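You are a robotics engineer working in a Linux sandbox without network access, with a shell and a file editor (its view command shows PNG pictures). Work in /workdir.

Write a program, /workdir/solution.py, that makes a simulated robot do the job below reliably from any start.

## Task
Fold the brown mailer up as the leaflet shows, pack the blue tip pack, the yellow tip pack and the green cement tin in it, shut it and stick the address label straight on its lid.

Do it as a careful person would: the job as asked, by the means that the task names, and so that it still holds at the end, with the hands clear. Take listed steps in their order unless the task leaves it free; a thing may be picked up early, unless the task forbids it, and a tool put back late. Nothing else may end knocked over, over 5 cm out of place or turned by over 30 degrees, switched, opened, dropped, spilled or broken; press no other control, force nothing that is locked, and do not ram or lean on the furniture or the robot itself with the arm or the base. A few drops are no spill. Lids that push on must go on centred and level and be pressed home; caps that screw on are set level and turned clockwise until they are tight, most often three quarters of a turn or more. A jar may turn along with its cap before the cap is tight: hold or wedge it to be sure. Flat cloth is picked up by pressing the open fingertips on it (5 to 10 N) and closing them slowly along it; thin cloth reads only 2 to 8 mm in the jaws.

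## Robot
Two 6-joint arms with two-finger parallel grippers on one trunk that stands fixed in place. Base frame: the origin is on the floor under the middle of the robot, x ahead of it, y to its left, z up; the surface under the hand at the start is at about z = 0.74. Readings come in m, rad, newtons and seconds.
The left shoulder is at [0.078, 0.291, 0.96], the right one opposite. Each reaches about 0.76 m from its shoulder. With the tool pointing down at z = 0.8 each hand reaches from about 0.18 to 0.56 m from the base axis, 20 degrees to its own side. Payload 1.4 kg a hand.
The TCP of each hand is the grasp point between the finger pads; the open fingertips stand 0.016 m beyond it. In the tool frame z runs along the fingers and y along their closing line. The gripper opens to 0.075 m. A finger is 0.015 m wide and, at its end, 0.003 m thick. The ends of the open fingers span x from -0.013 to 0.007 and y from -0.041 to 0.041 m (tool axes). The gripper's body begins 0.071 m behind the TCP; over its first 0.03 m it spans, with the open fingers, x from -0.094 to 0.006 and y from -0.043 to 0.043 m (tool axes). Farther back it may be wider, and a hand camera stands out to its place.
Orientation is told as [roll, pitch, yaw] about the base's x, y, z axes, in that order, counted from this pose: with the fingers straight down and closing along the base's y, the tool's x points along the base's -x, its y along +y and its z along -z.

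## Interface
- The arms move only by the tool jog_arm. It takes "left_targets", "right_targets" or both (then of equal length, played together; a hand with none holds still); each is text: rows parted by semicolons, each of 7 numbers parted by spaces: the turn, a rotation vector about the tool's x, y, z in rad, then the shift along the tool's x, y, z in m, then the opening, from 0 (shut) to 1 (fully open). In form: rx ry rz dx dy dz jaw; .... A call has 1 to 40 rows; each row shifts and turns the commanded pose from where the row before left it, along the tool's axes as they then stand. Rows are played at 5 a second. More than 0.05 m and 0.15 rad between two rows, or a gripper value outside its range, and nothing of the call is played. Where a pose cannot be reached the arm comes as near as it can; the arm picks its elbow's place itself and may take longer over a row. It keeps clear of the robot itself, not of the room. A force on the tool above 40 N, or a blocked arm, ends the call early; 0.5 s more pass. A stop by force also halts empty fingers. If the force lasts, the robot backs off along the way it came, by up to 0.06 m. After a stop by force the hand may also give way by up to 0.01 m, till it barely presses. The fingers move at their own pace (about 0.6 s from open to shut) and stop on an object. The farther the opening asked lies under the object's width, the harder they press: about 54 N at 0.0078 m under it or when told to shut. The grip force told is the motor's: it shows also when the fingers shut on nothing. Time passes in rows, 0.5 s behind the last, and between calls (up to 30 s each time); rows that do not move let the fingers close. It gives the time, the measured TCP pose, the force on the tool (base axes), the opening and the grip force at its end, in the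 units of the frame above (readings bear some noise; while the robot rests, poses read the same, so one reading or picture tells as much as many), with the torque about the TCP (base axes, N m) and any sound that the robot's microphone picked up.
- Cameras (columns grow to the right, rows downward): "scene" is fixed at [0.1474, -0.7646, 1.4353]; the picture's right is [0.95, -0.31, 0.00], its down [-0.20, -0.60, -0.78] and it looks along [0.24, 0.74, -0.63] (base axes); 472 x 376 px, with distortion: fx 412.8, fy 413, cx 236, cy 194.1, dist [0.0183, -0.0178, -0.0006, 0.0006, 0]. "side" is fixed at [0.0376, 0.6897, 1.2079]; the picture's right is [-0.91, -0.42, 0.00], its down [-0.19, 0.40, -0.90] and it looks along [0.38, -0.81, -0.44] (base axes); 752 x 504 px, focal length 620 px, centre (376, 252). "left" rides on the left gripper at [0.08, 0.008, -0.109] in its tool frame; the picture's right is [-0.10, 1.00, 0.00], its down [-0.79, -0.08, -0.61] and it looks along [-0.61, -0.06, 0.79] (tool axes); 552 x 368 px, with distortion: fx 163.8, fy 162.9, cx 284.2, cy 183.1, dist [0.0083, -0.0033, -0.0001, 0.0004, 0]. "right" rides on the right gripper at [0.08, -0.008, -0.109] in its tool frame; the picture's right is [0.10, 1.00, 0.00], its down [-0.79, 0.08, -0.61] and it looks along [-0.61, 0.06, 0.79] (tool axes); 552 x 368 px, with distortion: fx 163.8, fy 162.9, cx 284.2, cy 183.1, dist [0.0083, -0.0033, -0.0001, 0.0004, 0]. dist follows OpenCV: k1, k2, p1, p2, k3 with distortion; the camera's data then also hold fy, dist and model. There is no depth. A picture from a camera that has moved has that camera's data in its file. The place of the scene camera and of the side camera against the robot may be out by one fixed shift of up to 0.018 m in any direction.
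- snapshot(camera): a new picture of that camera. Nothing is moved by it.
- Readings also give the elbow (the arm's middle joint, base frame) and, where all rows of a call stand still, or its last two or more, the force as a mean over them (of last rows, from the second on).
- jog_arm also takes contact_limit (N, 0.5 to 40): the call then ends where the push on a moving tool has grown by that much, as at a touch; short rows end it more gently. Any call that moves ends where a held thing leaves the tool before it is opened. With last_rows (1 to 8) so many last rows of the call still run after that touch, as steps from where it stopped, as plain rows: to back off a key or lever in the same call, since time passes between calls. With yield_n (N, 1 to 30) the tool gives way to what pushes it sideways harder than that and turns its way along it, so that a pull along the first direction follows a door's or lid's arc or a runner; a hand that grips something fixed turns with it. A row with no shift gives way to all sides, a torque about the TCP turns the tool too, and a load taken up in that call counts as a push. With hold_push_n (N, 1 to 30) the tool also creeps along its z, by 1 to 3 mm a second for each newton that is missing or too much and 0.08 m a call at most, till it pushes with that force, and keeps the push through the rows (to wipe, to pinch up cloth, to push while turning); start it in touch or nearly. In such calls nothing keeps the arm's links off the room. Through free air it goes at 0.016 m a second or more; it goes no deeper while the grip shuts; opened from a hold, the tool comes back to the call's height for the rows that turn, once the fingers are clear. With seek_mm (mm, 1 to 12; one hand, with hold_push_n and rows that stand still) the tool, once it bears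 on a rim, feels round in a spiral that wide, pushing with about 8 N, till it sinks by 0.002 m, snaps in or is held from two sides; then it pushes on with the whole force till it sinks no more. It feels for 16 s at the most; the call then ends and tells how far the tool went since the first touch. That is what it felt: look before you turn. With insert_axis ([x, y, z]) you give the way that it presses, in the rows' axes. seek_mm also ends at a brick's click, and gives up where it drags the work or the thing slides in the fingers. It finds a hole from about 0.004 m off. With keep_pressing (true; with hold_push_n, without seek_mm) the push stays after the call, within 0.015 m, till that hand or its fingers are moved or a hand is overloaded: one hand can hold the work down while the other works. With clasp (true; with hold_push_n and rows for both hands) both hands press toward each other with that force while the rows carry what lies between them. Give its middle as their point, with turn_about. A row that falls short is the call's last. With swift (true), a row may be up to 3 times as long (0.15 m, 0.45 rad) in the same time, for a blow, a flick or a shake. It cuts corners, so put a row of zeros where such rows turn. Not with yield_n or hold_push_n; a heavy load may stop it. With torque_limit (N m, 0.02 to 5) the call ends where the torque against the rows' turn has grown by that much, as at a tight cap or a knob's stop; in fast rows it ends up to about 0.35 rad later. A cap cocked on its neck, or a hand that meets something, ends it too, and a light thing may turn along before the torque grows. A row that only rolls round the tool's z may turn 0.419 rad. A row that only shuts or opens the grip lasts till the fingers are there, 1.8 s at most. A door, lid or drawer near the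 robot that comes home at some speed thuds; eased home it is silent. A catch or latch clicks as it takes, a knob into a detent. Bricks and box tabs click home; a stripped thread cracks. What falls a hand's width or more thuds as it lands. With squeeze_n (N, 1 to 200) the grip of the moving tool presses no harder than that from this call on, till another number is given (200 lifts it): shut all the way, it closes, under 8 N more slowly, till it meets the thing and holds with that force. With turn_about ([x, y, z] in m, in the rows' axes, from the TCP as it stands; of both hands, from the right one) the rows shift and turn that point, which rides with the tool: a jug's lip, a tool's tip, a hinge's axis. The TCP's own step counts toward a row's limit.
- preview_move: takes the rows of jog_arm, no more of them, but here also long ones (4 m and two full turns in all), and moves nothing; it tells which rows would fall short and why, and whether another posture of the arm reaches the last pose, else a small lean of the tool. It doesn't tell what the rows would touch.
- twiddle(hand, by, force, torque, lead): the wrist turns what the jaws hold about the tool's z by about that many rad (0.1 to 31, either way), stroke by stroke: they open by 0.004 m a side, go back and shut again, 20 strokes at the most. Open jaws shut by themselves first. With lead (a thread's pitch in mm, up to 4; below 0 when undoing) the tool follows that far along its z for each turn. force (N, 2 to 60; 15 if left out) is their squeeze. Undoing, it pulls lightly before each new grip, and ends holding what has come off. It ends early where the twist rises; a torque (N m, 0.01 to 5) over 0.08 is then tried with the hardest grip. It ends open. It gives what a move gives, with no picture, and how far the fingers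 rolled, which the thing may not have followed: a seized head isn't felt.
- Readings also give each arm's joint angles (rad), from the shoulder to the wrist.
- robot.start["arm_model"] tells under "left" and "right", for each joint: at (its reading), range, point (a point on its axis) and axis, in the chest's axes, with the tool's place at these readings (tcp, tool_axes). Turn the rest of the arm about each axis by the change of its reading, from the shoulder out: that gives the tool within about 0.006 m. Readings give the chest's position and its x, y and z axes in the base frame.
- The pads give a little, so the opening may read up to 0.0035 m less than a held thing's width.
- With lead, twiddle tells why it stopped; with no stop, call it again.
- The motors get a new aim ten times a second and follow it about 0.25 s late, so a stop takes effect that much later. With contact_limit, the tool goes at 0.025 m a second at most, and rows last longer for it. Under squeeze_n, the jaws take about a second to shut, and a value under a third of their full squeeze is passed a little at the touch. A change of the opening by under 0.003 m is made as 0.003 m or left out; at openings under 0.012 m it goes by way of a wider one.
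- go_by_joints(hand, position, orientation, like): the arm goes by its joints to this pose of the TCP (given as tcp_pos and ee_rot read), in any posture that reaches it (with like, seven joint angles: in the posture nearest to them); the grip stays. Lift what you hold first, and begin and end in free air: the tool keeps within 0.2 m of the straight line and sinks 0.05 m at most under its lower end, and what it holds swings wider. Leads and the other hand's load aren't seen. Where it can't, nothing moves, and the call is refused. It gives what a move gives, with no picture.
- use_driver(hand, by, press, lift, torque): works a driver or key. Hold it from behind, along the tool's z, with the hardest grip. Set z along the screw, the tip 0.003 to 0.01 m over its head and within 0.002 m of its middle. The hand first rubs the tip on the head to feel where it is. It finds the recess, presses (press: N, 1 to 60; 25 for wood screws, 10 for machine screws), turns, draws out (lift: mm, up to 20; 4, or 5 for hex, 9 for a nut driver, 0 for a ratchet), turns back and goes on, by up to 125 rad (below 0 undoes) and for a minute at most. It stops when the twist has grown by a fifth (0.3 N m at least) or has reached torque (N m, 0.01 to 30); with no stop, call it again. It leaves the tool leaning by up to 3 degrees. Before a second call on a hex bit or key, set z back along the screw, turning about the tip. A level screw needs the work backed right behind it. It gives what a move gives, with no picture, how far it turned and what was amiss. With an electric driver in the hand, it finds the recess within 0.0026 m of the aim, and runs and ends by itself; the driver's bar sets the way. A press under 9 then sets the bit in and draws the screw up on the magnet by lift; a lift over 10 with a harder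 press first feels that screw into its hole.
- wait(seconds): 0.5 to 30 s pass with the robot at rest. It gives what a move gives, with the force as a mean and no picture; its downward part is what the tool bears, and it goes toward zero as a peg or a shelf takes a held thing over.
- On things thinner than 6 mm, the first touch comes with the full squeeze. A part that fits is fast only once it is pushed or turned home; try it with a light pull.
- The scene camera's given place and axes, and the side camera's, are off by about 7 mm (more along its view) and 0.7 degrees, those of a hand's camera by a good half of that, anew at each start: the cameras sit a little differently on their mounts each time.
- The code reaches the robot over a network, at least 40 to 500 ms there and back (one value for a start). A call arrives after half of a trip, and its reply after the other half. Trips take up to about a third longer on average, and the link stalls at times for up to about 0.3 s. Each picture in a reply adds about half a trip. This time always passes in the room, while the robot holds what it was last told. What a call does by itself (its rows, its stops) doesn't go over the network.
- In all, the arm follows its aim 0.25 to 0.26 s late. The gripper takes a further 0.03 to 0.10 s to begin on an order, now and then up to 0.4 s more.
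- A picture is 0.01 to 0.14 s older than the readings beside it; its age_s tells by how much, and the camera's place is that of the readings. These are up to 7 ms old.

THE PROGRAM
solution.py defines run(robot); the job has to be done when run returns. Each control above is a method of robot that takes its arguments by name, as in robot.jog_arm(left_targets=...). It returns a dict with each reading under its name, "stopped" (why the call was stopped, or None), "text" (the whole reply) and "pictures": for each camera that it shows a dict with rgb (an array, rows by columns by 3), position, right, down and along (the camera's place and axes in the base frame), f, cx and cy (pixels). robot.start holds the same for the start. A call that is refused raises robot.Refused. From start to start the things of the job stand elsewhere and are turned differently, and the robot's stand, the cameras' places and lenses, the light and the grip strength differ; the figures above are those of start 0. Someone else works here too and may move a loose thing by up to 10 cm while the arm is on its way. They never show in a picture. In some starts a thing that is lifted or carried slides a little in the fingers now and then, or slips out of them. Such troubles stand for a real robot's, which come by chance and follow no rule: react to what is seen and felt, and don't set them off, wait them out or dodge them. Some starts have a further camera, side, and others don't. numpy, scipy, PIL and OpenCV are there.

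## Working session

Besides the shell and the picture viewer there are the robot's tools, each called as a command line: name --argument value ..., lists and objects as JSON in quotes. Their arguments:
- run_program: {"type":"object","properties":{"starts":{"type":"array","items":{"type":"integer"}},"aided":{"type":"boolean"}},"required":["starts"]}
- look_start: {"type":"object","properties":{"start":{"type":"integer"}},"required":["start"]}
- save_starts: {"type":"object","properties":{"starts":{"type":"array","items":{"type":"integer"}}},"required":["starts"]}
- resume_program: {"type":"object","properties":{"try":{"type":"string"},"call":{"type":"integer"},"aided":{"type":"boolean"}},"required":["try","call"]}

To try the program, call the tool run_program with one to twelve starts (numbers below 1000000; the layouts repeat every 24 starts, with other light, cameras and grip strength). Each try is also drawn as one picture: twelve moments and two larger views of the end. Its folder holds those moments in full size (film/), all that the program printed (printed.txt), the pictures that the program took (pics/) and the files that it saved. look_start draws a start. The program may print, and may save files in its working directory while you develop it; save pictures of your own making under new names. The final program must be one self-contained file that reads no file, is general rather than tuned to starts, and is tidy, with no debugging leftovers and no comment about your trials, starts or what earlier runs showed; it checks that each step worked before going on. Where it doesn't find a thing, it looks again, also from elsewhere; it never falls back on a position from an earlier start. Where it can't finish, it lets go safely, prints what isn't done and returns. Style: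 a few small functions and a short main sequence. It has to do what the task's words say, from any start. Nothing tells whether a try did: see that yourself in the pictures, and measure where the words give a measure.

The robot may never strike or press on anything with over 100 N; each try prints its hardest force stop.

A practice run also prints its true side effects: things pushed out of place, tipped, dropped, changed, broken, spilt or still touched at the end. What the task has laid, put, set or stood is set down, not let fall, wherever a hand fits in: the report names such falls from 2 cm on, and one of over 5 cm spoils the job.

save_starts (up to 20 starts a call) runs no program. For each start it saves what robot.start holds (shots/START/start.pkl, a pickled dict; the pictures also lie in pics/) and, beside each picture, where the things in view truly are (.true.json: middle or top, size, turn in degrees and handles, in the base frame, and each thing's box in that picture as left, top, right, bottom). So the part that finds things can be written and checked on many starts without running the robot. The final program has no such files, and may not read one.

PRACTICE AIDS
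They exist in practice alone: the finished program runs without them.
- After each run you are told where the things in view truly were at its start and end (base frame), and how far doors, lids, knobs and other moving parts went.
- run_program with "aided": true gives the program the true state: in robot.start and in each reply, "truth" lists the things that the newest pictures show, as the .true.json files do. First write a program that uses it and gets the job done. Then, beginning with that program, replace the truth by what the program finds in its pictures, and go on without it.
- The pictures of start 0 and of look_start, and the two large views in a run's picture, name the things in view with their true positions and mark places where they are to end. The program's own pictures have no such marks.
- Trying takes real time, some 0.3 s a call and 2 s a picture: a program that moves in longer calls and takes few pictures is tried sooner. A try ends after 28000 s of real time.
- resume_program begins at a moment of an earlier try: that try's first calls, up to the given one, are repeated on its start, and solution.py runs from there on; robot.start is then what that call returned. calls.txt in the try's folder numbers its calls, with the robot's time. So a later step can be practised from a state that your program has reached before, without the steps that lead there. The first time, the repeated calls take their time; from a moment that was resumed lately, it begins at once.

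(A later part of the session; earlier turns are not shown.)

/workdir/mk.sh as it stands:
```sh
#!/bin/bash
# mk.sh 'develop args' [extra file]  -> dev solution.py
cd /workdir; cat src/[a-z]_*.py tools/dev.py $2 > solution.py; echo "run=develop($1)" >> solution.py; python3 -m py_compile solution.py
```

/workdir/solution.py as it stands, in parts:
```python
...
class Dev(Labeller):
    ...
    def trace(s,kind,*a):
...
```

```bash
cd /workdir; cat dry.sh; (./dry.sh 'range(24)' > /tmp/dry.txt 2>&1 &); cat src/i_pack.py src/j_shut.py src/k_label.py
```

```text
#!/bin/bash
export OMP_NUM_THREADS=1 OPENBLAS_NUM_THREADS=1; cd /workdir; timeout 575 python3 tools/dry.py "$1" ${2:-0} 2>&1 | awk '!s[$0]++' | cut -c1-600 | head -40


# ---------------------------------------------------------------- packing

def filling(name):
    """Spheres that fill an item, about its middle."""
    size = np.array(SIZES[name])
    return np.array([(*np.array([i, j, 0]) * (size / 2 - .009), .011) for i, j in product(np.linspace(-1, 1, 4), (-1, 0, 1))])


class Packer(Folder):
    def grips(self, name):
        """Ways to take an item off the table that fit the hand into the mailer too: the grip and its tilt."""
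        centre, yaw = self.place_of(name)
        for heading, tilt in product(range(0, 360, 20) if name == TIN else (yaw - 90, yaw + 90), (22, 26, 30, 34, 38)):
            offset = np.interp(tilt, [20, 40], [-.022, .012]) * (name != TIN)
            yield Aim(centre * [1, 1, 0] + turn(Z, heading) @ V * offset + .007 * Z, leaning(tilt, heading), OPEN), tilt

    def best_grip(self, name):
        """The index of the best of the grips, or None if there is no room for any."""
        options = [(abs(tilt - 30) / 100, [aim, aim.by(Z * .06)]) for aim, tilt in self.grips(name)]
        with suppress(Failed):
            best = self.rank('left', options, [{}], [name])[0]
            return best.index if best.grade > .3 else None

    def fetch(self, name):
        """Slides an item to where the hand can grip it, beside the mailer."""
        item, beside = self.things[name], laid_at([self.state[POSE]], np.linspace([-.13, -.08, 0], [-.13, .08, 0], 9))
        for goal in self.refuges(name, beside, np.array([.39, self.state[POSE][1] + .22, TABLE]), True)[:40]:
            self.things[name] = item.moved(*goal[:2], 0)
            choice, self.things[name] = self.best_grip(name), item
            if choice is not None:
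                return self.shift(name, goal, True)
        raise Failed(f'there is no room to fetch the {name}')

    def pick_up(self, name):
        """Takes an item off the table; if it is out of reach, it is slid closer first."""
        self.locate(name)
        if self.best_grip(name) is None:
            self.fetch(name)
        choice = self.best_grip(name)
        if choice is None:
            raise Failed(f'there is no room to grip the {name}')
        self.approach('left', list(self.grips(name))[choice][0].by(Z * .05), look=False)
        yaw = self.things[name].yaw
        self.sight('left', name)
        self.things[name] = self.things[name]._replace(yaw=yaw + (self.things[name].yaw - yaw + 90) % 180 - 90)
        (grip, self.tilt), width = list(self.grips(name))[choice], SIZES[name][1]
        self.move(left=[grip.by(Z * .04), grip.by(Z * .01), grip] + [grip.but(jaw=width - .012)] * 4, step=.012, squeeze=12)
        self.grasped('left', width - .005, width + .003)
        (centre, yaw), load = self.place_of(name), filling(name)
        load[:, :3] = (load[:, :3] @ turn(Z, yaw).T + centre - grip.tcp) @ grip.R
        self.arms['left'].load, self.loads['left'] = load, Load(self.goal['left'], width - .005, width + .003)
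        del self.things[name]
        self.move(left=self.aim('left').by(Z * .04))

    def pack(self, name, u, floor):
        """Takes an item off the table and sets it down in the mailer."""
        if not self.carries('left'):
            if self.attempt and self.inside(name):
                return
            self.settle()
            self.park('right')
            self.pick_up(name)
        width = SIZES[name][1]
        down = Aim([u, np.interp(self.tilt, [20, 40], [-.019, .015]), floor + .007], leaning(self.tilt), width - .012)
        above = down.but(p=[*down.p[:2], .105])
        self.approach('left', above.but(p=[-.2, down.p[1] - .03, .105]))
        self.grasped('left', width - .005, width + .003)
        self.move(left=[above.by(-V * .012), above.but(p=[*down.p[:2], .088])], step=.03)
        self.look('left')
        self.move(left=[down.by(Z * .006), down.but(force=-2 * Z)], step=.008)
        self.trace('down', 'left')
        self.unload('left')
        free = down.but(jaw=width + .007)
        self.move(left=[down, free, free, above.but(jaw=free.jaw)], step=.015)
        if not self.inside(name):
            raise Failed(f'the {name} is not in the mailer')

    def inside(self, name):
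        """Looks into the mailer from above, and tells whether an item's colour shows there."""
        view, (R, t) = self.watch('left', np.array([0, -.005, .02]), Z), self.pose
        mouth = np.linspace(-.085, .085, 120)[:, None, None] * U + np.linspace(-.052, .052, 74)[:, None] * V + Z * .02
        area = np.nansum(sample(view.strength(name), view.project(mouth @ R.T + t)) > .4) * 2
        self.trace('inside', name, area, [np.nansum(sample(view.strength(n), view.project(mouth @ R.T + t)) > .4) * 2 for n in ITEMS])
        return area > 100

    def pack_all(self):
        """Two items go side by side on the floor, the third on top of them."""
        along, waiting = self.pose[0][:, 0], list(ITEMS)
        self.home = self.state[POSE] - along * self.state[POSE][1] / along[1]
        for u, floor in (.034, CARD), (-.034, CARD), (0, .021):
            waiting.sort(key=lambda name: (self.best_grip(name) is None, self.things[name].centre[0]))
            self.persist(partial(self.pack, waiting.pop(0), u, floor), tries=5)


# ---------------------------------------------------------------- shutting

class Shutter(Packer):
    def hold_tuck(self, hand):
        """Pinches the tuck flap from the side and presses the mailer down by it. Gives the aims that turn the flap."""
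        def at(slant, a):
            aim = pinch_on('tuck', (s * .057, .272), -s * U, -s, s * slant, {**self.angles, 'tuck': a})
            return aim.on(TIP - .018 * aim.R.T @ crease('tuck', self.angles, a)[2]).but(force=V * a / 60 - 8 * Z)
        s, start, slants = SIDES[hand], self.angles['tuck'], range(20, 71, 10)
        marks, beside = np.linspace(start, 84 if hand == 'right' else start, 4), s * .05 * U
        options = [(abs(slant - 45) / 300, [at(slant, start).by(beside)] + [at(slant, a) for a in marks]) for slant in slants]
        at = partial(at, slants[self.pick(hand, options, [{'tuck': a} for a in (start, *marks)], ['tuck'])])
        self.pinch(hand, at(start), way=beside)
        self.move(**{hand: at(start)})
        return at

    def bend_wing(self, hand, angle=165):
        """Sweeps a wing forward and over, so that it stays square to the lid."""
        def at(pad, a):
            return pad(a, np.interp(a, [0, 60], [60, 38]), .015)
        name = hand + ' wing'
        start, (out, up) = self.angles[name], crease(name, self.angles, 0)[2:]
        pads, marks = pads_along(name, self.angles, [(0, SIDES[hand] * -.008)]), np.linspace(start, angle, 6)
        at = partial(at, pads[self.pick(hand, [(cost, [at(pad, a) for a in marks]) for cost, pad in pads],
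                                        [{name: a} for a in marks], [name, 'lid'])][1])
        behind = at(start).by(-crease(name, self.angles)[3] * .008)
        self.approach(hand, behind.by(out * .045))
        self.move(**{hand: [behind, at(start)]}, step=.012)
        self.follow(hand, at, steps(start, angle, 22), 12)
        self.trace('over', hand)
        self.move(**{hand: [at(a) for a in steps(angle, 85, 10)] + [at(85).by(out * .008 + up * .04)]})
        self.check(name, 86, 70)

    def bend_right_wing(self):
        self.home = MIDWAY
        self.settle(.01)
        self.park('right')
        self.look('left', 'scene', spans={'lid': (-5, 20)})
        self.hold_tuck('left')
        self.bend_wing('right')
        self.let_go('left')

    def turn_tuck(self):
        """The right hand holds the tuck flap while the left wing is bent, then turns it forward and keeps it so."""
        at = self.hold_tuck('right')
        if self.angles['left wing'] < 70:
            self.bend_wing('left')
        self.move(right=[at(a) for a in steps(self.angles['tuck'], 84, 8)])
        self.trace('turned', 'right')
        self.angles['lid'] += 6
        self.check('tuck', 78, 58, lid=(-5, 25))

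    def corner(self, lid, tuck):
        """Where the near fingertip bears on the tuck flap, the lid's front corner, and where the far tip bears on the lid."""
        crest, _, way, inside = crease('tuck', {**self.angles, 'lid': lid}, tuck)
        along, under = crease('lid', self.angles, lid)[2:]
        return crest + way * .035 - inside * CARD / 2, crest - under * CARD / 2, crest - along * .027 - under * CARD / 2

    def forked(self, u, swing, lid, tuck, play=.008):
        """The near fingertip on the tuck flap, and the far finger behind the lid."""
        near, *behind = self.corner(lid, tuck)
        R = turn(U, max(lid, 22)) @ turn(V, swing) @ axes(-Z, U * np.sign(u))
        far = np.sign(R[1, 1])
        span = ((behind - near) @ R[:, 1] * far).max() + play
        return Aim(near + u * U, R, span, -Z * np.interp(tuck, [50, 100], [0, 5]), finger=-far)

    def shut_lid(self):
        """Folds the tuck flap in between two fingers, and swings the lid down until the flap is behind the front wall."""
        self.settle()
        self.park('right')
        if self.angles['tuck'] < 60:
            self.turn_tuck()
        lid, tuck = self.angles['lid'], self.angles['tuck']
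        leant, held = max(lid, 4), max(lid, 22)
        marks = [(lid, tuck), (leant, 90), (leant, 120), (held, 140, 0), (68, 140, 0)]
        ways = list(product((-.02, -.04, -.055), (0, -12, -24, -36)))
        options = [(abs(swing) / 200, [self.forked(u, swing, *m) for m in marks]) for u, swing in ways]
        aside = self.aim('right').by(U * .15 * self.goal['right'].force.any())
        way = ways[self.pick('left', options, [{'lid': m[0], 'tuck': m[1]} for m in marks], ['lid', 'tuck'], aside)]
        at = partial(self.forked, *way)
        self.approach('left', at(lid, tuck, .014).by(turn(U, lid) @ [0, .004, .03]))
        self.move(left=[at(lid, tuck, .014).by(Z * .006, force=NONE), at(lid, tuck, .012).but(force=-2 * Z)], step=.008)
        self.trace('landed', 'left')
        if self.goal['right'].force.any():
            self.let_go('right', .014, .08)
            self.park('right')
        self.follow('left', partial(at, leant), steps(tuck, 120, 22))
        self.move(left=[at(max(lid, 12), 130, .004), at(held, 140, 0)], step=.01, squeeze=200)
        self.angles.update(lid=held, tuck=140)
        self.trace('sandwich', 'left')
        hinge, grip = crease('lid', self.angles)[0], self.felt('left')
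        self.move(left=[grip.turned(hinge, U, a - held).but(force=-Z * np.interp(a, [26, 45], [6, 3])) for a in steps(held, 68, 6)], step=.01)
        self.trace('swung', 'left')
        self.press_lid(way[0], turn(U, -22) @ at(0, 0).R)
        self.angles.update(lid=90, tuck=89)
        self.look('left', *self.fixed, spans={'lid': (30, 92)})
        if self.angles['lid'] < 85:
            raise Failed('the lid has not stayed shut')
        self.locked.update(dict.fromkeys(flap('lid'), 90))

    def press_lid(self, u, upright):
        """Lets the tuck flap spring against the front wall, and pushes the lid home with the far finger."""
        def at(lid, tilt, jaw, force=4):
            return Aim(self.corner(lid, 0)[2] + u * U, turn(U, tilt) @ upright, jaw, -force * Z, finger=np.sign(upright[1, 1]))

        def easing(tuck):
            near, _, far = self.corner(68, tuck)
            return at(68, deg(np.arctan2((far - near)[2], (far - near)[1])), norm(far - near) if tuck > 120 else .036)
        self.move(left=[easing(a) for a in (138, 125, 110)] + [at(68, 14, .038)], step=.01)
        self.trace('upright', 'left')
        self.move(left=at(68, 14, .07))
        self.trace('opened', 'left')
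        self.move(left=[at(a, 14, .07, 5) for a in steps(68, 90, 4)], step=.004)
        self.move(left=[at(90, 14, .07, 15)] * 2, push=3)
        self.trace('closed', 'left')
        self.leave('left')


# ---------------------------------------------------------------- the label

BITE, LIP, LABEL_AT = .012, .03, .02
LAYING = {1: np.array([.41, 0, -92]), -1: np.array([.425, 0, -48])}


def slanting(yaw, pitch, flip):
    """Tool axes with one finger above the other, pointing ahead and down; flip tells the camera's side."""
    return turn(Z, yaw) @ turn(U, -pitch) @ axes(V, U * flip)


def laid(flip, pitch, slope, slip=NONE):
    """The pinch when the label's far edge is in its place on the lid and its body slopes up from there."""
    def rise(a):
        return Z * np.sin(rad(a)) - V * np.cos(rad(a))
    length = SIZES[LABEL][1]
    far = [LABEL_AT, length / 2 - .001 - slope / 8000, LID + .0005]
    return Aim(far + (length - LIP) * rise(slope) + (LIP - BITE) * rise(pitch), slanting(0, pitch, flip) @ turn(V, -slip[2]),
               point=TIP + [slip[0], 0, slip[1]])


def hanging(hand, slip):
    """The corners of the label's body in a hand. It has slipped along the tool's x and z, is spun in the jaws, and droops."""
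    R = hand.R @ turn(V, slip[2])
    fold_ = hand.tcp + hand.R @ (TIP + [slip[0], 0, slip[1]]) + R[:, 2] * (LIP - BITE)
    way = R[:, 2] * np.cos(rad(slip[3])) - R[:, 1] * np.sign(R[2, 1]) * np.sin(rad(slip[3]))
    return np.array([fold_ + R[:, 0] * side * SIZES[LABEL][0] / 2 + way * far for side in (-1, 1) for far in (0, SIZES[LABEL][1] - LIP)])


class Labeller(Shutter):
    def lifting(self, flip, pitch, lift):
        """The lower finger under the label's free end, which it has lifted by an angle."""
        centre, yaw = self.place_of(LABEL)
        R, way = slanting(yaw, pitch, flip), turn(Z, yaw) @ V
        edge = centre - way * (SIZES[LABEL][1] / 2 - LIP + LIP * np.cos(rad(lift))) + Z * LIP * np.sin(rad(lift))
        return Aim(edge, R, np.interp(pitch, [25, 60], [.028, .05]), point=TIP - BITE * Z, finger=-np.sign(R[:, 1] @ (Z + way)))

    def below(self, flip, pitch, back=0.):
        aim = self.lifting(flip, pitch, 0)
        return aim.by(-Z * np.interp(pitch, [25, 80], [.008, .003]) - back * np.cos(rad(pitch)) ** .5 * unit(aim.R[:, 2] * [1, 1, 0]))

    def best_lift(self, flips):
        """The side for the camera and the pitch with which the hand gets at the label best."""
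        ways = list(product(flips, range(25, 85, 5)))
        options = [(pitch / 100 + (flip < 0) * .15, [self.below(flip, pitch, .025), self.below(flip, pitch),
                                                     self.lifting(flip, pitch, pitch).but(jaw=0)]) for flip, pitch in ways]
        best = self.rank('right', options, [{}], [LABEL, 'feeder'])[0]
        self.trace('pair', best, best)
        self.trace('lift', *ways[best.index])
        return ways[best.index]

    def present_lid(self):
        """Turns the mailer so that the hand can lay the label on it the way it has to take it."""
        self.park(*HANDS)
        self.locate(LABEL)
        self.flip = self.best_lift(LAYING)[0]
        self.home = LAYING[self.flip]
        self.settle()

    def take_label(self):
        """Lifts the label's free end with the lower finger, pinches it and peels the label off."""
        self.park(*HANDS)
        self.locate(LABEL)
        way = flip, pitch = self.best_lift([self.flip])
        self.approach('right', self.below(*way, .025).by(Z * .04), look=False)
        self.sight('right', LABEL)
        self.move(right=[self.below(*way, .025), self.below(*way)], step=.01)
        self.move(right=[self.lifting(*way, a) for a in steps(0, .6 * pitch, 8)], step=.004)
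        held = self.lifting(*way, .7 * pitch).but(jaw=0)
        self.move(right=[held] * 4, squeeze=20)
        corners = (hanging(held, [0, 0, 0, 14]) - held.tcp) @ held.R
        self.arms['right'].load = np.c_[np.linspace(*np.linspace(corners[:2], corners[2:], 4).swapaxes(0, 1), 4).reshape(-1, 3), np.full(16, .004)]
        self.loads['right'] = Load(self.goal['right'], -1, .003)
        self.move(right=held.by(unit(held.R[:, 2] * [1, 1, 0]) * .024 + Z * .09), step=.008)

    def label_slip(self):
        """Looks how the label hangs in the hand."""
        (R, t), hand, guess = self.pose, self.felt('right').moved(*self.pose), [0, 0, 0, 14]
        corners = (hanging(hand, guess) - t) @ R
        normal = unit(np.cross(corners[1] - corners[0], corners[2] - corners[0]))
        views = [self.watch('left', corners.mean(0), normal * np.sign(normal[2])), *map(self.view, self.fixed)]
        seeds = [matched(LABEL, views, partial(hanging, hand), [0, 0, spin, 14], [1, 1, 600, 600], .005) for spin in (-12, 0, 12)]
        slip = max(seeds, key=lambda found: found[1])[0]
        for width in .0025, .0015:
            slip, score = matched(LABEL, views, partial(hanging, hand), slip, [1, 1, 600, 600], width)
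        self.trace('slip', slip * [1e3, 1e3, 1, 1], score)
        if score < 300:
            self.unload('right')
            raise Failed('the label is not in the hand')
        return slip

    def stick_label(self):
        """Lays the label on the lid, pins it there with the other hand and draws the fingers off it."""
        if not self.carries('right'):
            self.take_label()
        self.look('left', *self.fixed)
        spots = [(aside * 4, (LABEL_AT - aside, v)) for aside, v in product((0, .015), (.032, .044))]
        pitches, stands = (22, 26, 30, 35, 40, 45), self.stands('left', spots, height=LID)
        pins = [(cost, [aim.but(force=-14 * Z)] * 2 + [aim.by(Z * .07 - U * .12, force=NONE)]) for cost, (aim,) in stands]
        ways = [partial(laid, self.flip, pitch) for pitch in pitches]
        options = [(pitch / 100, [at(0), at(0).by(-V * .04), at(40)]) for pitch, at in zip(pitches, ways)]
        choice, pin = self.pair(self.rank('right', options, [{}], ['lid', 'front', 'tuck']), self.rank('left', pins, [{}], ['lid'], keep=100))
        self.approach('right', ways[choice](40).by(Z * .03))
        at = partial(ways[choice], slip=self.label_slip())
        self.approach('left', pins[pin][1][2], look=False)
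        self.move(right=[at(a) for a in steps(40, -1, 5)], step=.005)
        self.trace('laid', 'right')
        self.unload('right')
        self.touch_down('left', pins[pin][1][0], look=False)
        free = at(-1).on(TIP, -np.sign(at(0).R[2, 1])).but(jaw=.012)
        self.move(right=[free, free, free.by(-V * .045)], step=.004)
        self.move(right=free.by(-V * .045 + Z * .05))
        self.leave('left')

    def press_label(self):
        """Presses the label on, row by row."""
        rows = [Aim([LABEL_AT, v, LID], leaning(25, -25 if self.flip > 0 else -45), .04, -7 * Z, HEEL) for v in np.linspace(.047, -.047, 8)]
        self.park('right')
        self.approach('left', rows[0].by(Z * .03))
        self.move(left=[aim for row in rows for aim in (row.by(Z * .004, force=NONE), row.but(force=NONE), row, row,
                                                        row.by(Z * .007, force=NONE))], push=4)
        self.move(left=self.aim('left').by(Z * .04))
```

```bash
cd /workdir && cat > final.sh <<'E'
#!/bin/bash
# final-form solution.py: sources without the trace lines
cd /workdir; cat src/[a-z]_*.py | grep -v '^ *self\.trace(' > solution.py; python3 -m py_compile solution.py && grep -c '' solution.py; grep -n 'trace' solution.py; python3 -m pyflakes solution.py 2>/dev/null
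E
chmod +x final.sh; ./final.sh; sleep 500; cat /tmp/dry.txt
```

```text
2102
```

```bash
sleep 75; cat /tmp/dry.txt; cat /workdir/tools/dry.py | head -70; cat /workdir/tools/sum.py
```

```text
0 (52s) .395,-.010,-90 .395,-.010,-90 @3 shift ytp [379 224] [274 239] @13 travel l 0.1 q [-1 110] [-1 110] [23 116] @20 travel r 0.1 q [186 -3] [16 -3] [16 238] @21DONE
1 (51s) .395,-.070,-90 .395,-.010,-90 @3 shift btp [465 61] [510 196] @11 shift gct [582 113] [657 128] @13 travel l 0.1 q [-1 119] [-1 119] [23 131] @15 shift ytp [243 206] [390 210] @16 shift gct [657 128] [390 210] @16 travel l 0.1 q [23 285] [23 -8] [46 -8] @21DONE
2 (46s) .395,-.020,-90 .395,-.010,-90 @3 shift btp [382 242] [277 242] @3 shift gct [645 51] [660 111] @13 travel l 0.1 q [-1 118] [-1 118] [23 149] @15 shift btp [277 242] [390 200] @15 travel l 0.1 q [0 52] [0 39] [22 39] @16 shift gct [660 111] [390 200] @16 travel l 0.1 q [23 270] [23 -12] [49 -12] @21DONE
3 (45s) .405,-.090,-90 .395,-.060,-90 @13 travel l 0.1 q [-1 113] [-1 113] [23 125] @16 shift ytp [520 126] [390 190] @21DONE
4 (41s) .395,.010,-90 .395,-.010,-90 @13 travel l 0.1 q [-1 198] [-1 198] [23 211] @20 travel r 0.1 q [171 -2] [16 -2] [16 238] @21DONE
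5 (44s) .395,-.010,-90 .395,-.010,-90 @3 shift ytp [422 225] [272 240] @13 travel l 0.1 q [-1 114] [-1 113] [23 113] @16 shift btp [289 188] [390 210] @20 travel r 0.1 o [210 -2] [12 -2] [12 182] @21DONE
6 (46s) .435,-.010,-90 .395,-.010,-90 @13 travel l 0.1 q [-1 117] [-1 116] [23 118] @15 shift ytp [643 233] [390 210] @16 shift gct [710 117] [390 210] @21DONE
7 (42s) .445,-.010,-90 .395,-.010,-90 @13 travel l 0.1 q [-1 219] [-1 219] [23 247] @16 shift btp [739 276] [390 210] @20 travel r 0.1 q [221 -1] [12 -1] [12 264] @21DONE
8 (49s) .405,-.010,-90 .395,-.010,-90 @3 shift btp [388 217] [538 232] @12 q0.01 @13 travel l 0.1 q [-1 146] [-1 146] [23 183] @14 shift btp [538 232] [360 240] @16 shift gct [684 136] [390 210] @21DONE
9 (55s) .455,-.120,-90 .395,-.010,-90 @11 shift gct [545 124] [515 154] @13 travel l 0.1 q [-1 56] [-1 56] [23 86] @16 shift btp [392 171] [390 210] @21DONE
10 (38s) .395,-.030,-90 .395,-.010,-90 @8 o-3 g13 @13 travel l 0.1 q [-1 167] [-1 167] [23 178] @21DONE
11 (41s) .425,-.020,-90 .395,-.010,-90 @13 travel l 0.1 q [-1 139] [-1 139] [23 146] @21DONE
12 (38s) .425,-.090,-90 .395,-.010,-90 @13 travel l 0.1 q [-1 102] [-1 102] [23 120] @21DONE
13 (45s) .395,-.020,-90 .395,-.010,-90 @13 travel l 0.1 q [-1 170] [-1 170] [23 187] @16 shift ytp [682 186] [390 200] @16 travel l 0.1 q [23 283] [23 -18] [101 -18] @21DONE
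14 (43s) .395,.030,-90 .395,.030,-90 @13 travel l 0.1 q [-1 186] [-1 186] [23 202] @16 shift gct [760 339] [390 220] @18 O1 @21DONE
15 (42s) .395,.010,-80 .395,-.010,-90 @13 travel l 0.1 q [-1 123] [-1 123] [23 144] @20 travel r 0.1 q [185 -2] [12 -2] [12 135] @21DONE
16 (52s) .395,.110,-90 .395,.060,-90 @3 shift ytp [534 247] [549 307] @13 travel l 0.1 q [-1 175] [-1 175] [23 202] @20 travel r 0.1 q [130 -1] [16 -1] [16 140] @21DONE
17 (44s) .425,-.000,-90 .395,-.010,-90 @13 travel l 0.1 q [-1 183] [-1 183] [23 190] @16 shift ytp [746 346] [390 210] @21DONE
18 (47s) .425,.070,-85 .395,-.010,-90 @3 shift ytp [604 212] [694 242] @13 travel l 0.1 q [-1 267] [-1 267] [23 292] @16 shift ytp [694 242] [390 210] @21DONE
19 (40s) .395,-.040,-90 .395,-.030,-90 @13 travel l 0.1 q [-1 139] [-1 139] [23 172] @14 travel l 0.1 q [165 278] [-2 39] [-2 39] @16 shift ytp [639 159] [390 220] @21DONE
20 (34s) .395,-.000,-90 .395,-.010,-90 @13 travel l 0.1 q [-1 166] [-1 166] [23 181] @16 shift btp [292 292] [390 220] @16 travel l 0.2 c [-2 52] [-3 39] [22 39] @21DONE
21 (51s) .395,-.030,-85 .395,-.010,-90 @13 travel l 0.1 q [-1 149] [-1 149] [23 163] @20 travel r 0.1 q [210 -2] [12 -2] [12 186] @21DONE
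22 (45s) .395,-.030,-90 .395,-.030,-90 @3 shift ytp [461 235] [506 235] @12 q0.02 @13 travel l 0.1 q [-1 135] [-1 135] [23 144] @16 shift btp [281 234] [390 220] @21DONE
23 (46s) .445,-.030,-90 .395,-.010,-90 @13 travel l 0.1 q [-1 154] [-1 154] [23 166] @20 travel r 0.1 q [215 -2] [12 -2] [12 221] @21DONE
import sys,pickle,glob,json,time,os,io
for f in sorted(glob.glob('/workdir/src/[a-z]_*.py'))+['/workdir/tools/dev.py']: exec(compile(open(f).read(),f,'exec'))
def things(s): return {t['name']:t for f in glob.glob(f'/workdir/shots/{s}/pics/*.true.json') for t in json.load(open(f))['things']}
class Fake:
    Refused=KeyError
    def __init__(s,start): s.start=pickle.load(open(f'/workdir/shots/{start}/start.pkl','rb')); s.start.update(text='',stopped=None)
    def __getattr__(s,n): return lambda **k:s.start
class Dry(Dev):
    dry=True; roomy=False
    def joints(s,h): return s.wanted[h] if h in s.wanted else Dev.joints(s,h)
    def look(s,*a,**k): s.angles.update(s.locked); return 0
    def view(s,*a): pass
    def astray(s,h): return False
    def anchor(s,h): s.command[h],s.wanted[h]=s.measured(h),s.joints(h)
    def grasped(s,*a,**k): pass
    def inside(s,n): s.watch('left', np.array([0, -.005, .02]), Z); return True
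    def sight(s,*a): pass
    def label_slip(s): s.watch('left',hanging(s.aim('right'),[0,0,0,14]).mean(0),unit(V*.64+Z*.77)); return NONE
    def carries(s,h): return h in s.loads
    def latch(s,h,home): s.move(**{h:home.but(force=-36*Z,jaw=.035)}); s.move(**{h:home.but(force=-15*Z,jaw=0)})
    def locate(s,n):
        t=s.T[n]; s.things.setdefault(n,Block(np.array(t['centre']),t['yaw'],SIZES[n]))
    def shift(s,n,goal,square=False):
        say('  shift',short(n),mm(s.things[n].centre[:2]),mm(goal[:2])); Dev.shift(s,n,goal,square)
        if square: s.things[n]=s.things[n]._replace(yaw=0)
    def calibrate(s):
        m=s.T['brown mailer']; s.state[POSE]=*m['centre'][:2],m['yaw']
        for h in HANDS:
            s.park(OTHER[h])
            for p in SURVEY: s.hover(h,*p)
        s.park('right')
    def back_off(s): raise Done
def dry(start,stop=0,setup=None):
    LOG[0]=io.StringIO(); Dry.stop=stop; b=Dry(Fake(start)); b.T=things(start)
    if setup: setup(b)
    try: fold_up(b); b.pack_all(); shut(b); label(b); say('DONE')
    except Done: pass
    except Failed as e: say('FAILED',e)
    return LOG[0].getvalue()
def brief(start):
    import contextlib,traceback
    t=time.time()
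    with contextlib.redirect_stdout(io.StringIO()):
        try: L=dry(start,int(sys.argv[2])).split('\n')
        except Exception: return traceback.format_exc()[-250:]
    out=[]; st=0; last={}
    for l in L:
        if l.startswith('=='): st=l.split()[1]
        if l.startswith('  pair'):
            v=[float(x) for x in re.findall(r'-?[\d.]+',l)][2:]
            if min(v[0],v[5])<.06 or min(v[1],v[6])<5 or min(v[2],v[7])<3 or min(v[3],v[8])<-13 or min(v[4],v[9])<3 or v[10]<15: out.append('@'+st+' '+' '.join('%s%g'%(k,x) for k,x,lim in zip('qtscoQTSCOg',v,(.06,5,3,-13,3)*2+(15,)) if x<lim))
        elif l.startswith('  plan'): last[st]=l.split()[1:]
        elif l.startswith(('  travel','  FAIL','FAIL','DONE','  shift')): out.append('@'+st+l)
    return '%d (%.0fs) '%(start,time.time()-t)+' '.join(v[-1].replace('0.','.') for v in last.values())+' '+re.sub(' +',' ',' '.join(out))
if __name__=='__main__':
    from multiprocessing import Pool
    with Pool(2) as p:
        for l in p.imap(brief,eval(sys.argv[1])): print(l,flush=True)
import sys,glob,re
for f in sorted(glob.glob(f'/workdir/runs/{sys.argv[1]}_start*/log.txt'),key=lambda f:int(f.split('start')[1].split('/')[0])):
    out=[];st='';q=[]
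    for l in open(f):
        w=l.split()
        if w[0]=='==': st=w[1]
        elif w[0] in('FAILED','DONE','GAVE','STOP','REFUSED','astray'): out.append('@'+st+' '+' '.join(w).replace('FAILED ','F').replace('a move was cut short: ','')[:70])
        elif w[0]=='NOTE' and 'click' not in l and 'left the tool' not in l: out.append('@'+st+' N'+' '.join(w[1:])[:110])
        elif w[0]=='look' and float(w[3][1:])<.6: q.append(st)
    print(f.split('/')[-2],'; '.join(out),('| low q at '+','.join(dict.fromkeys(q))) if q else '')
```

```bash
cd /workdir && ./mk.sh "peek=1,fine=tuple(range(12,22))"
```

```text
(no output)
```

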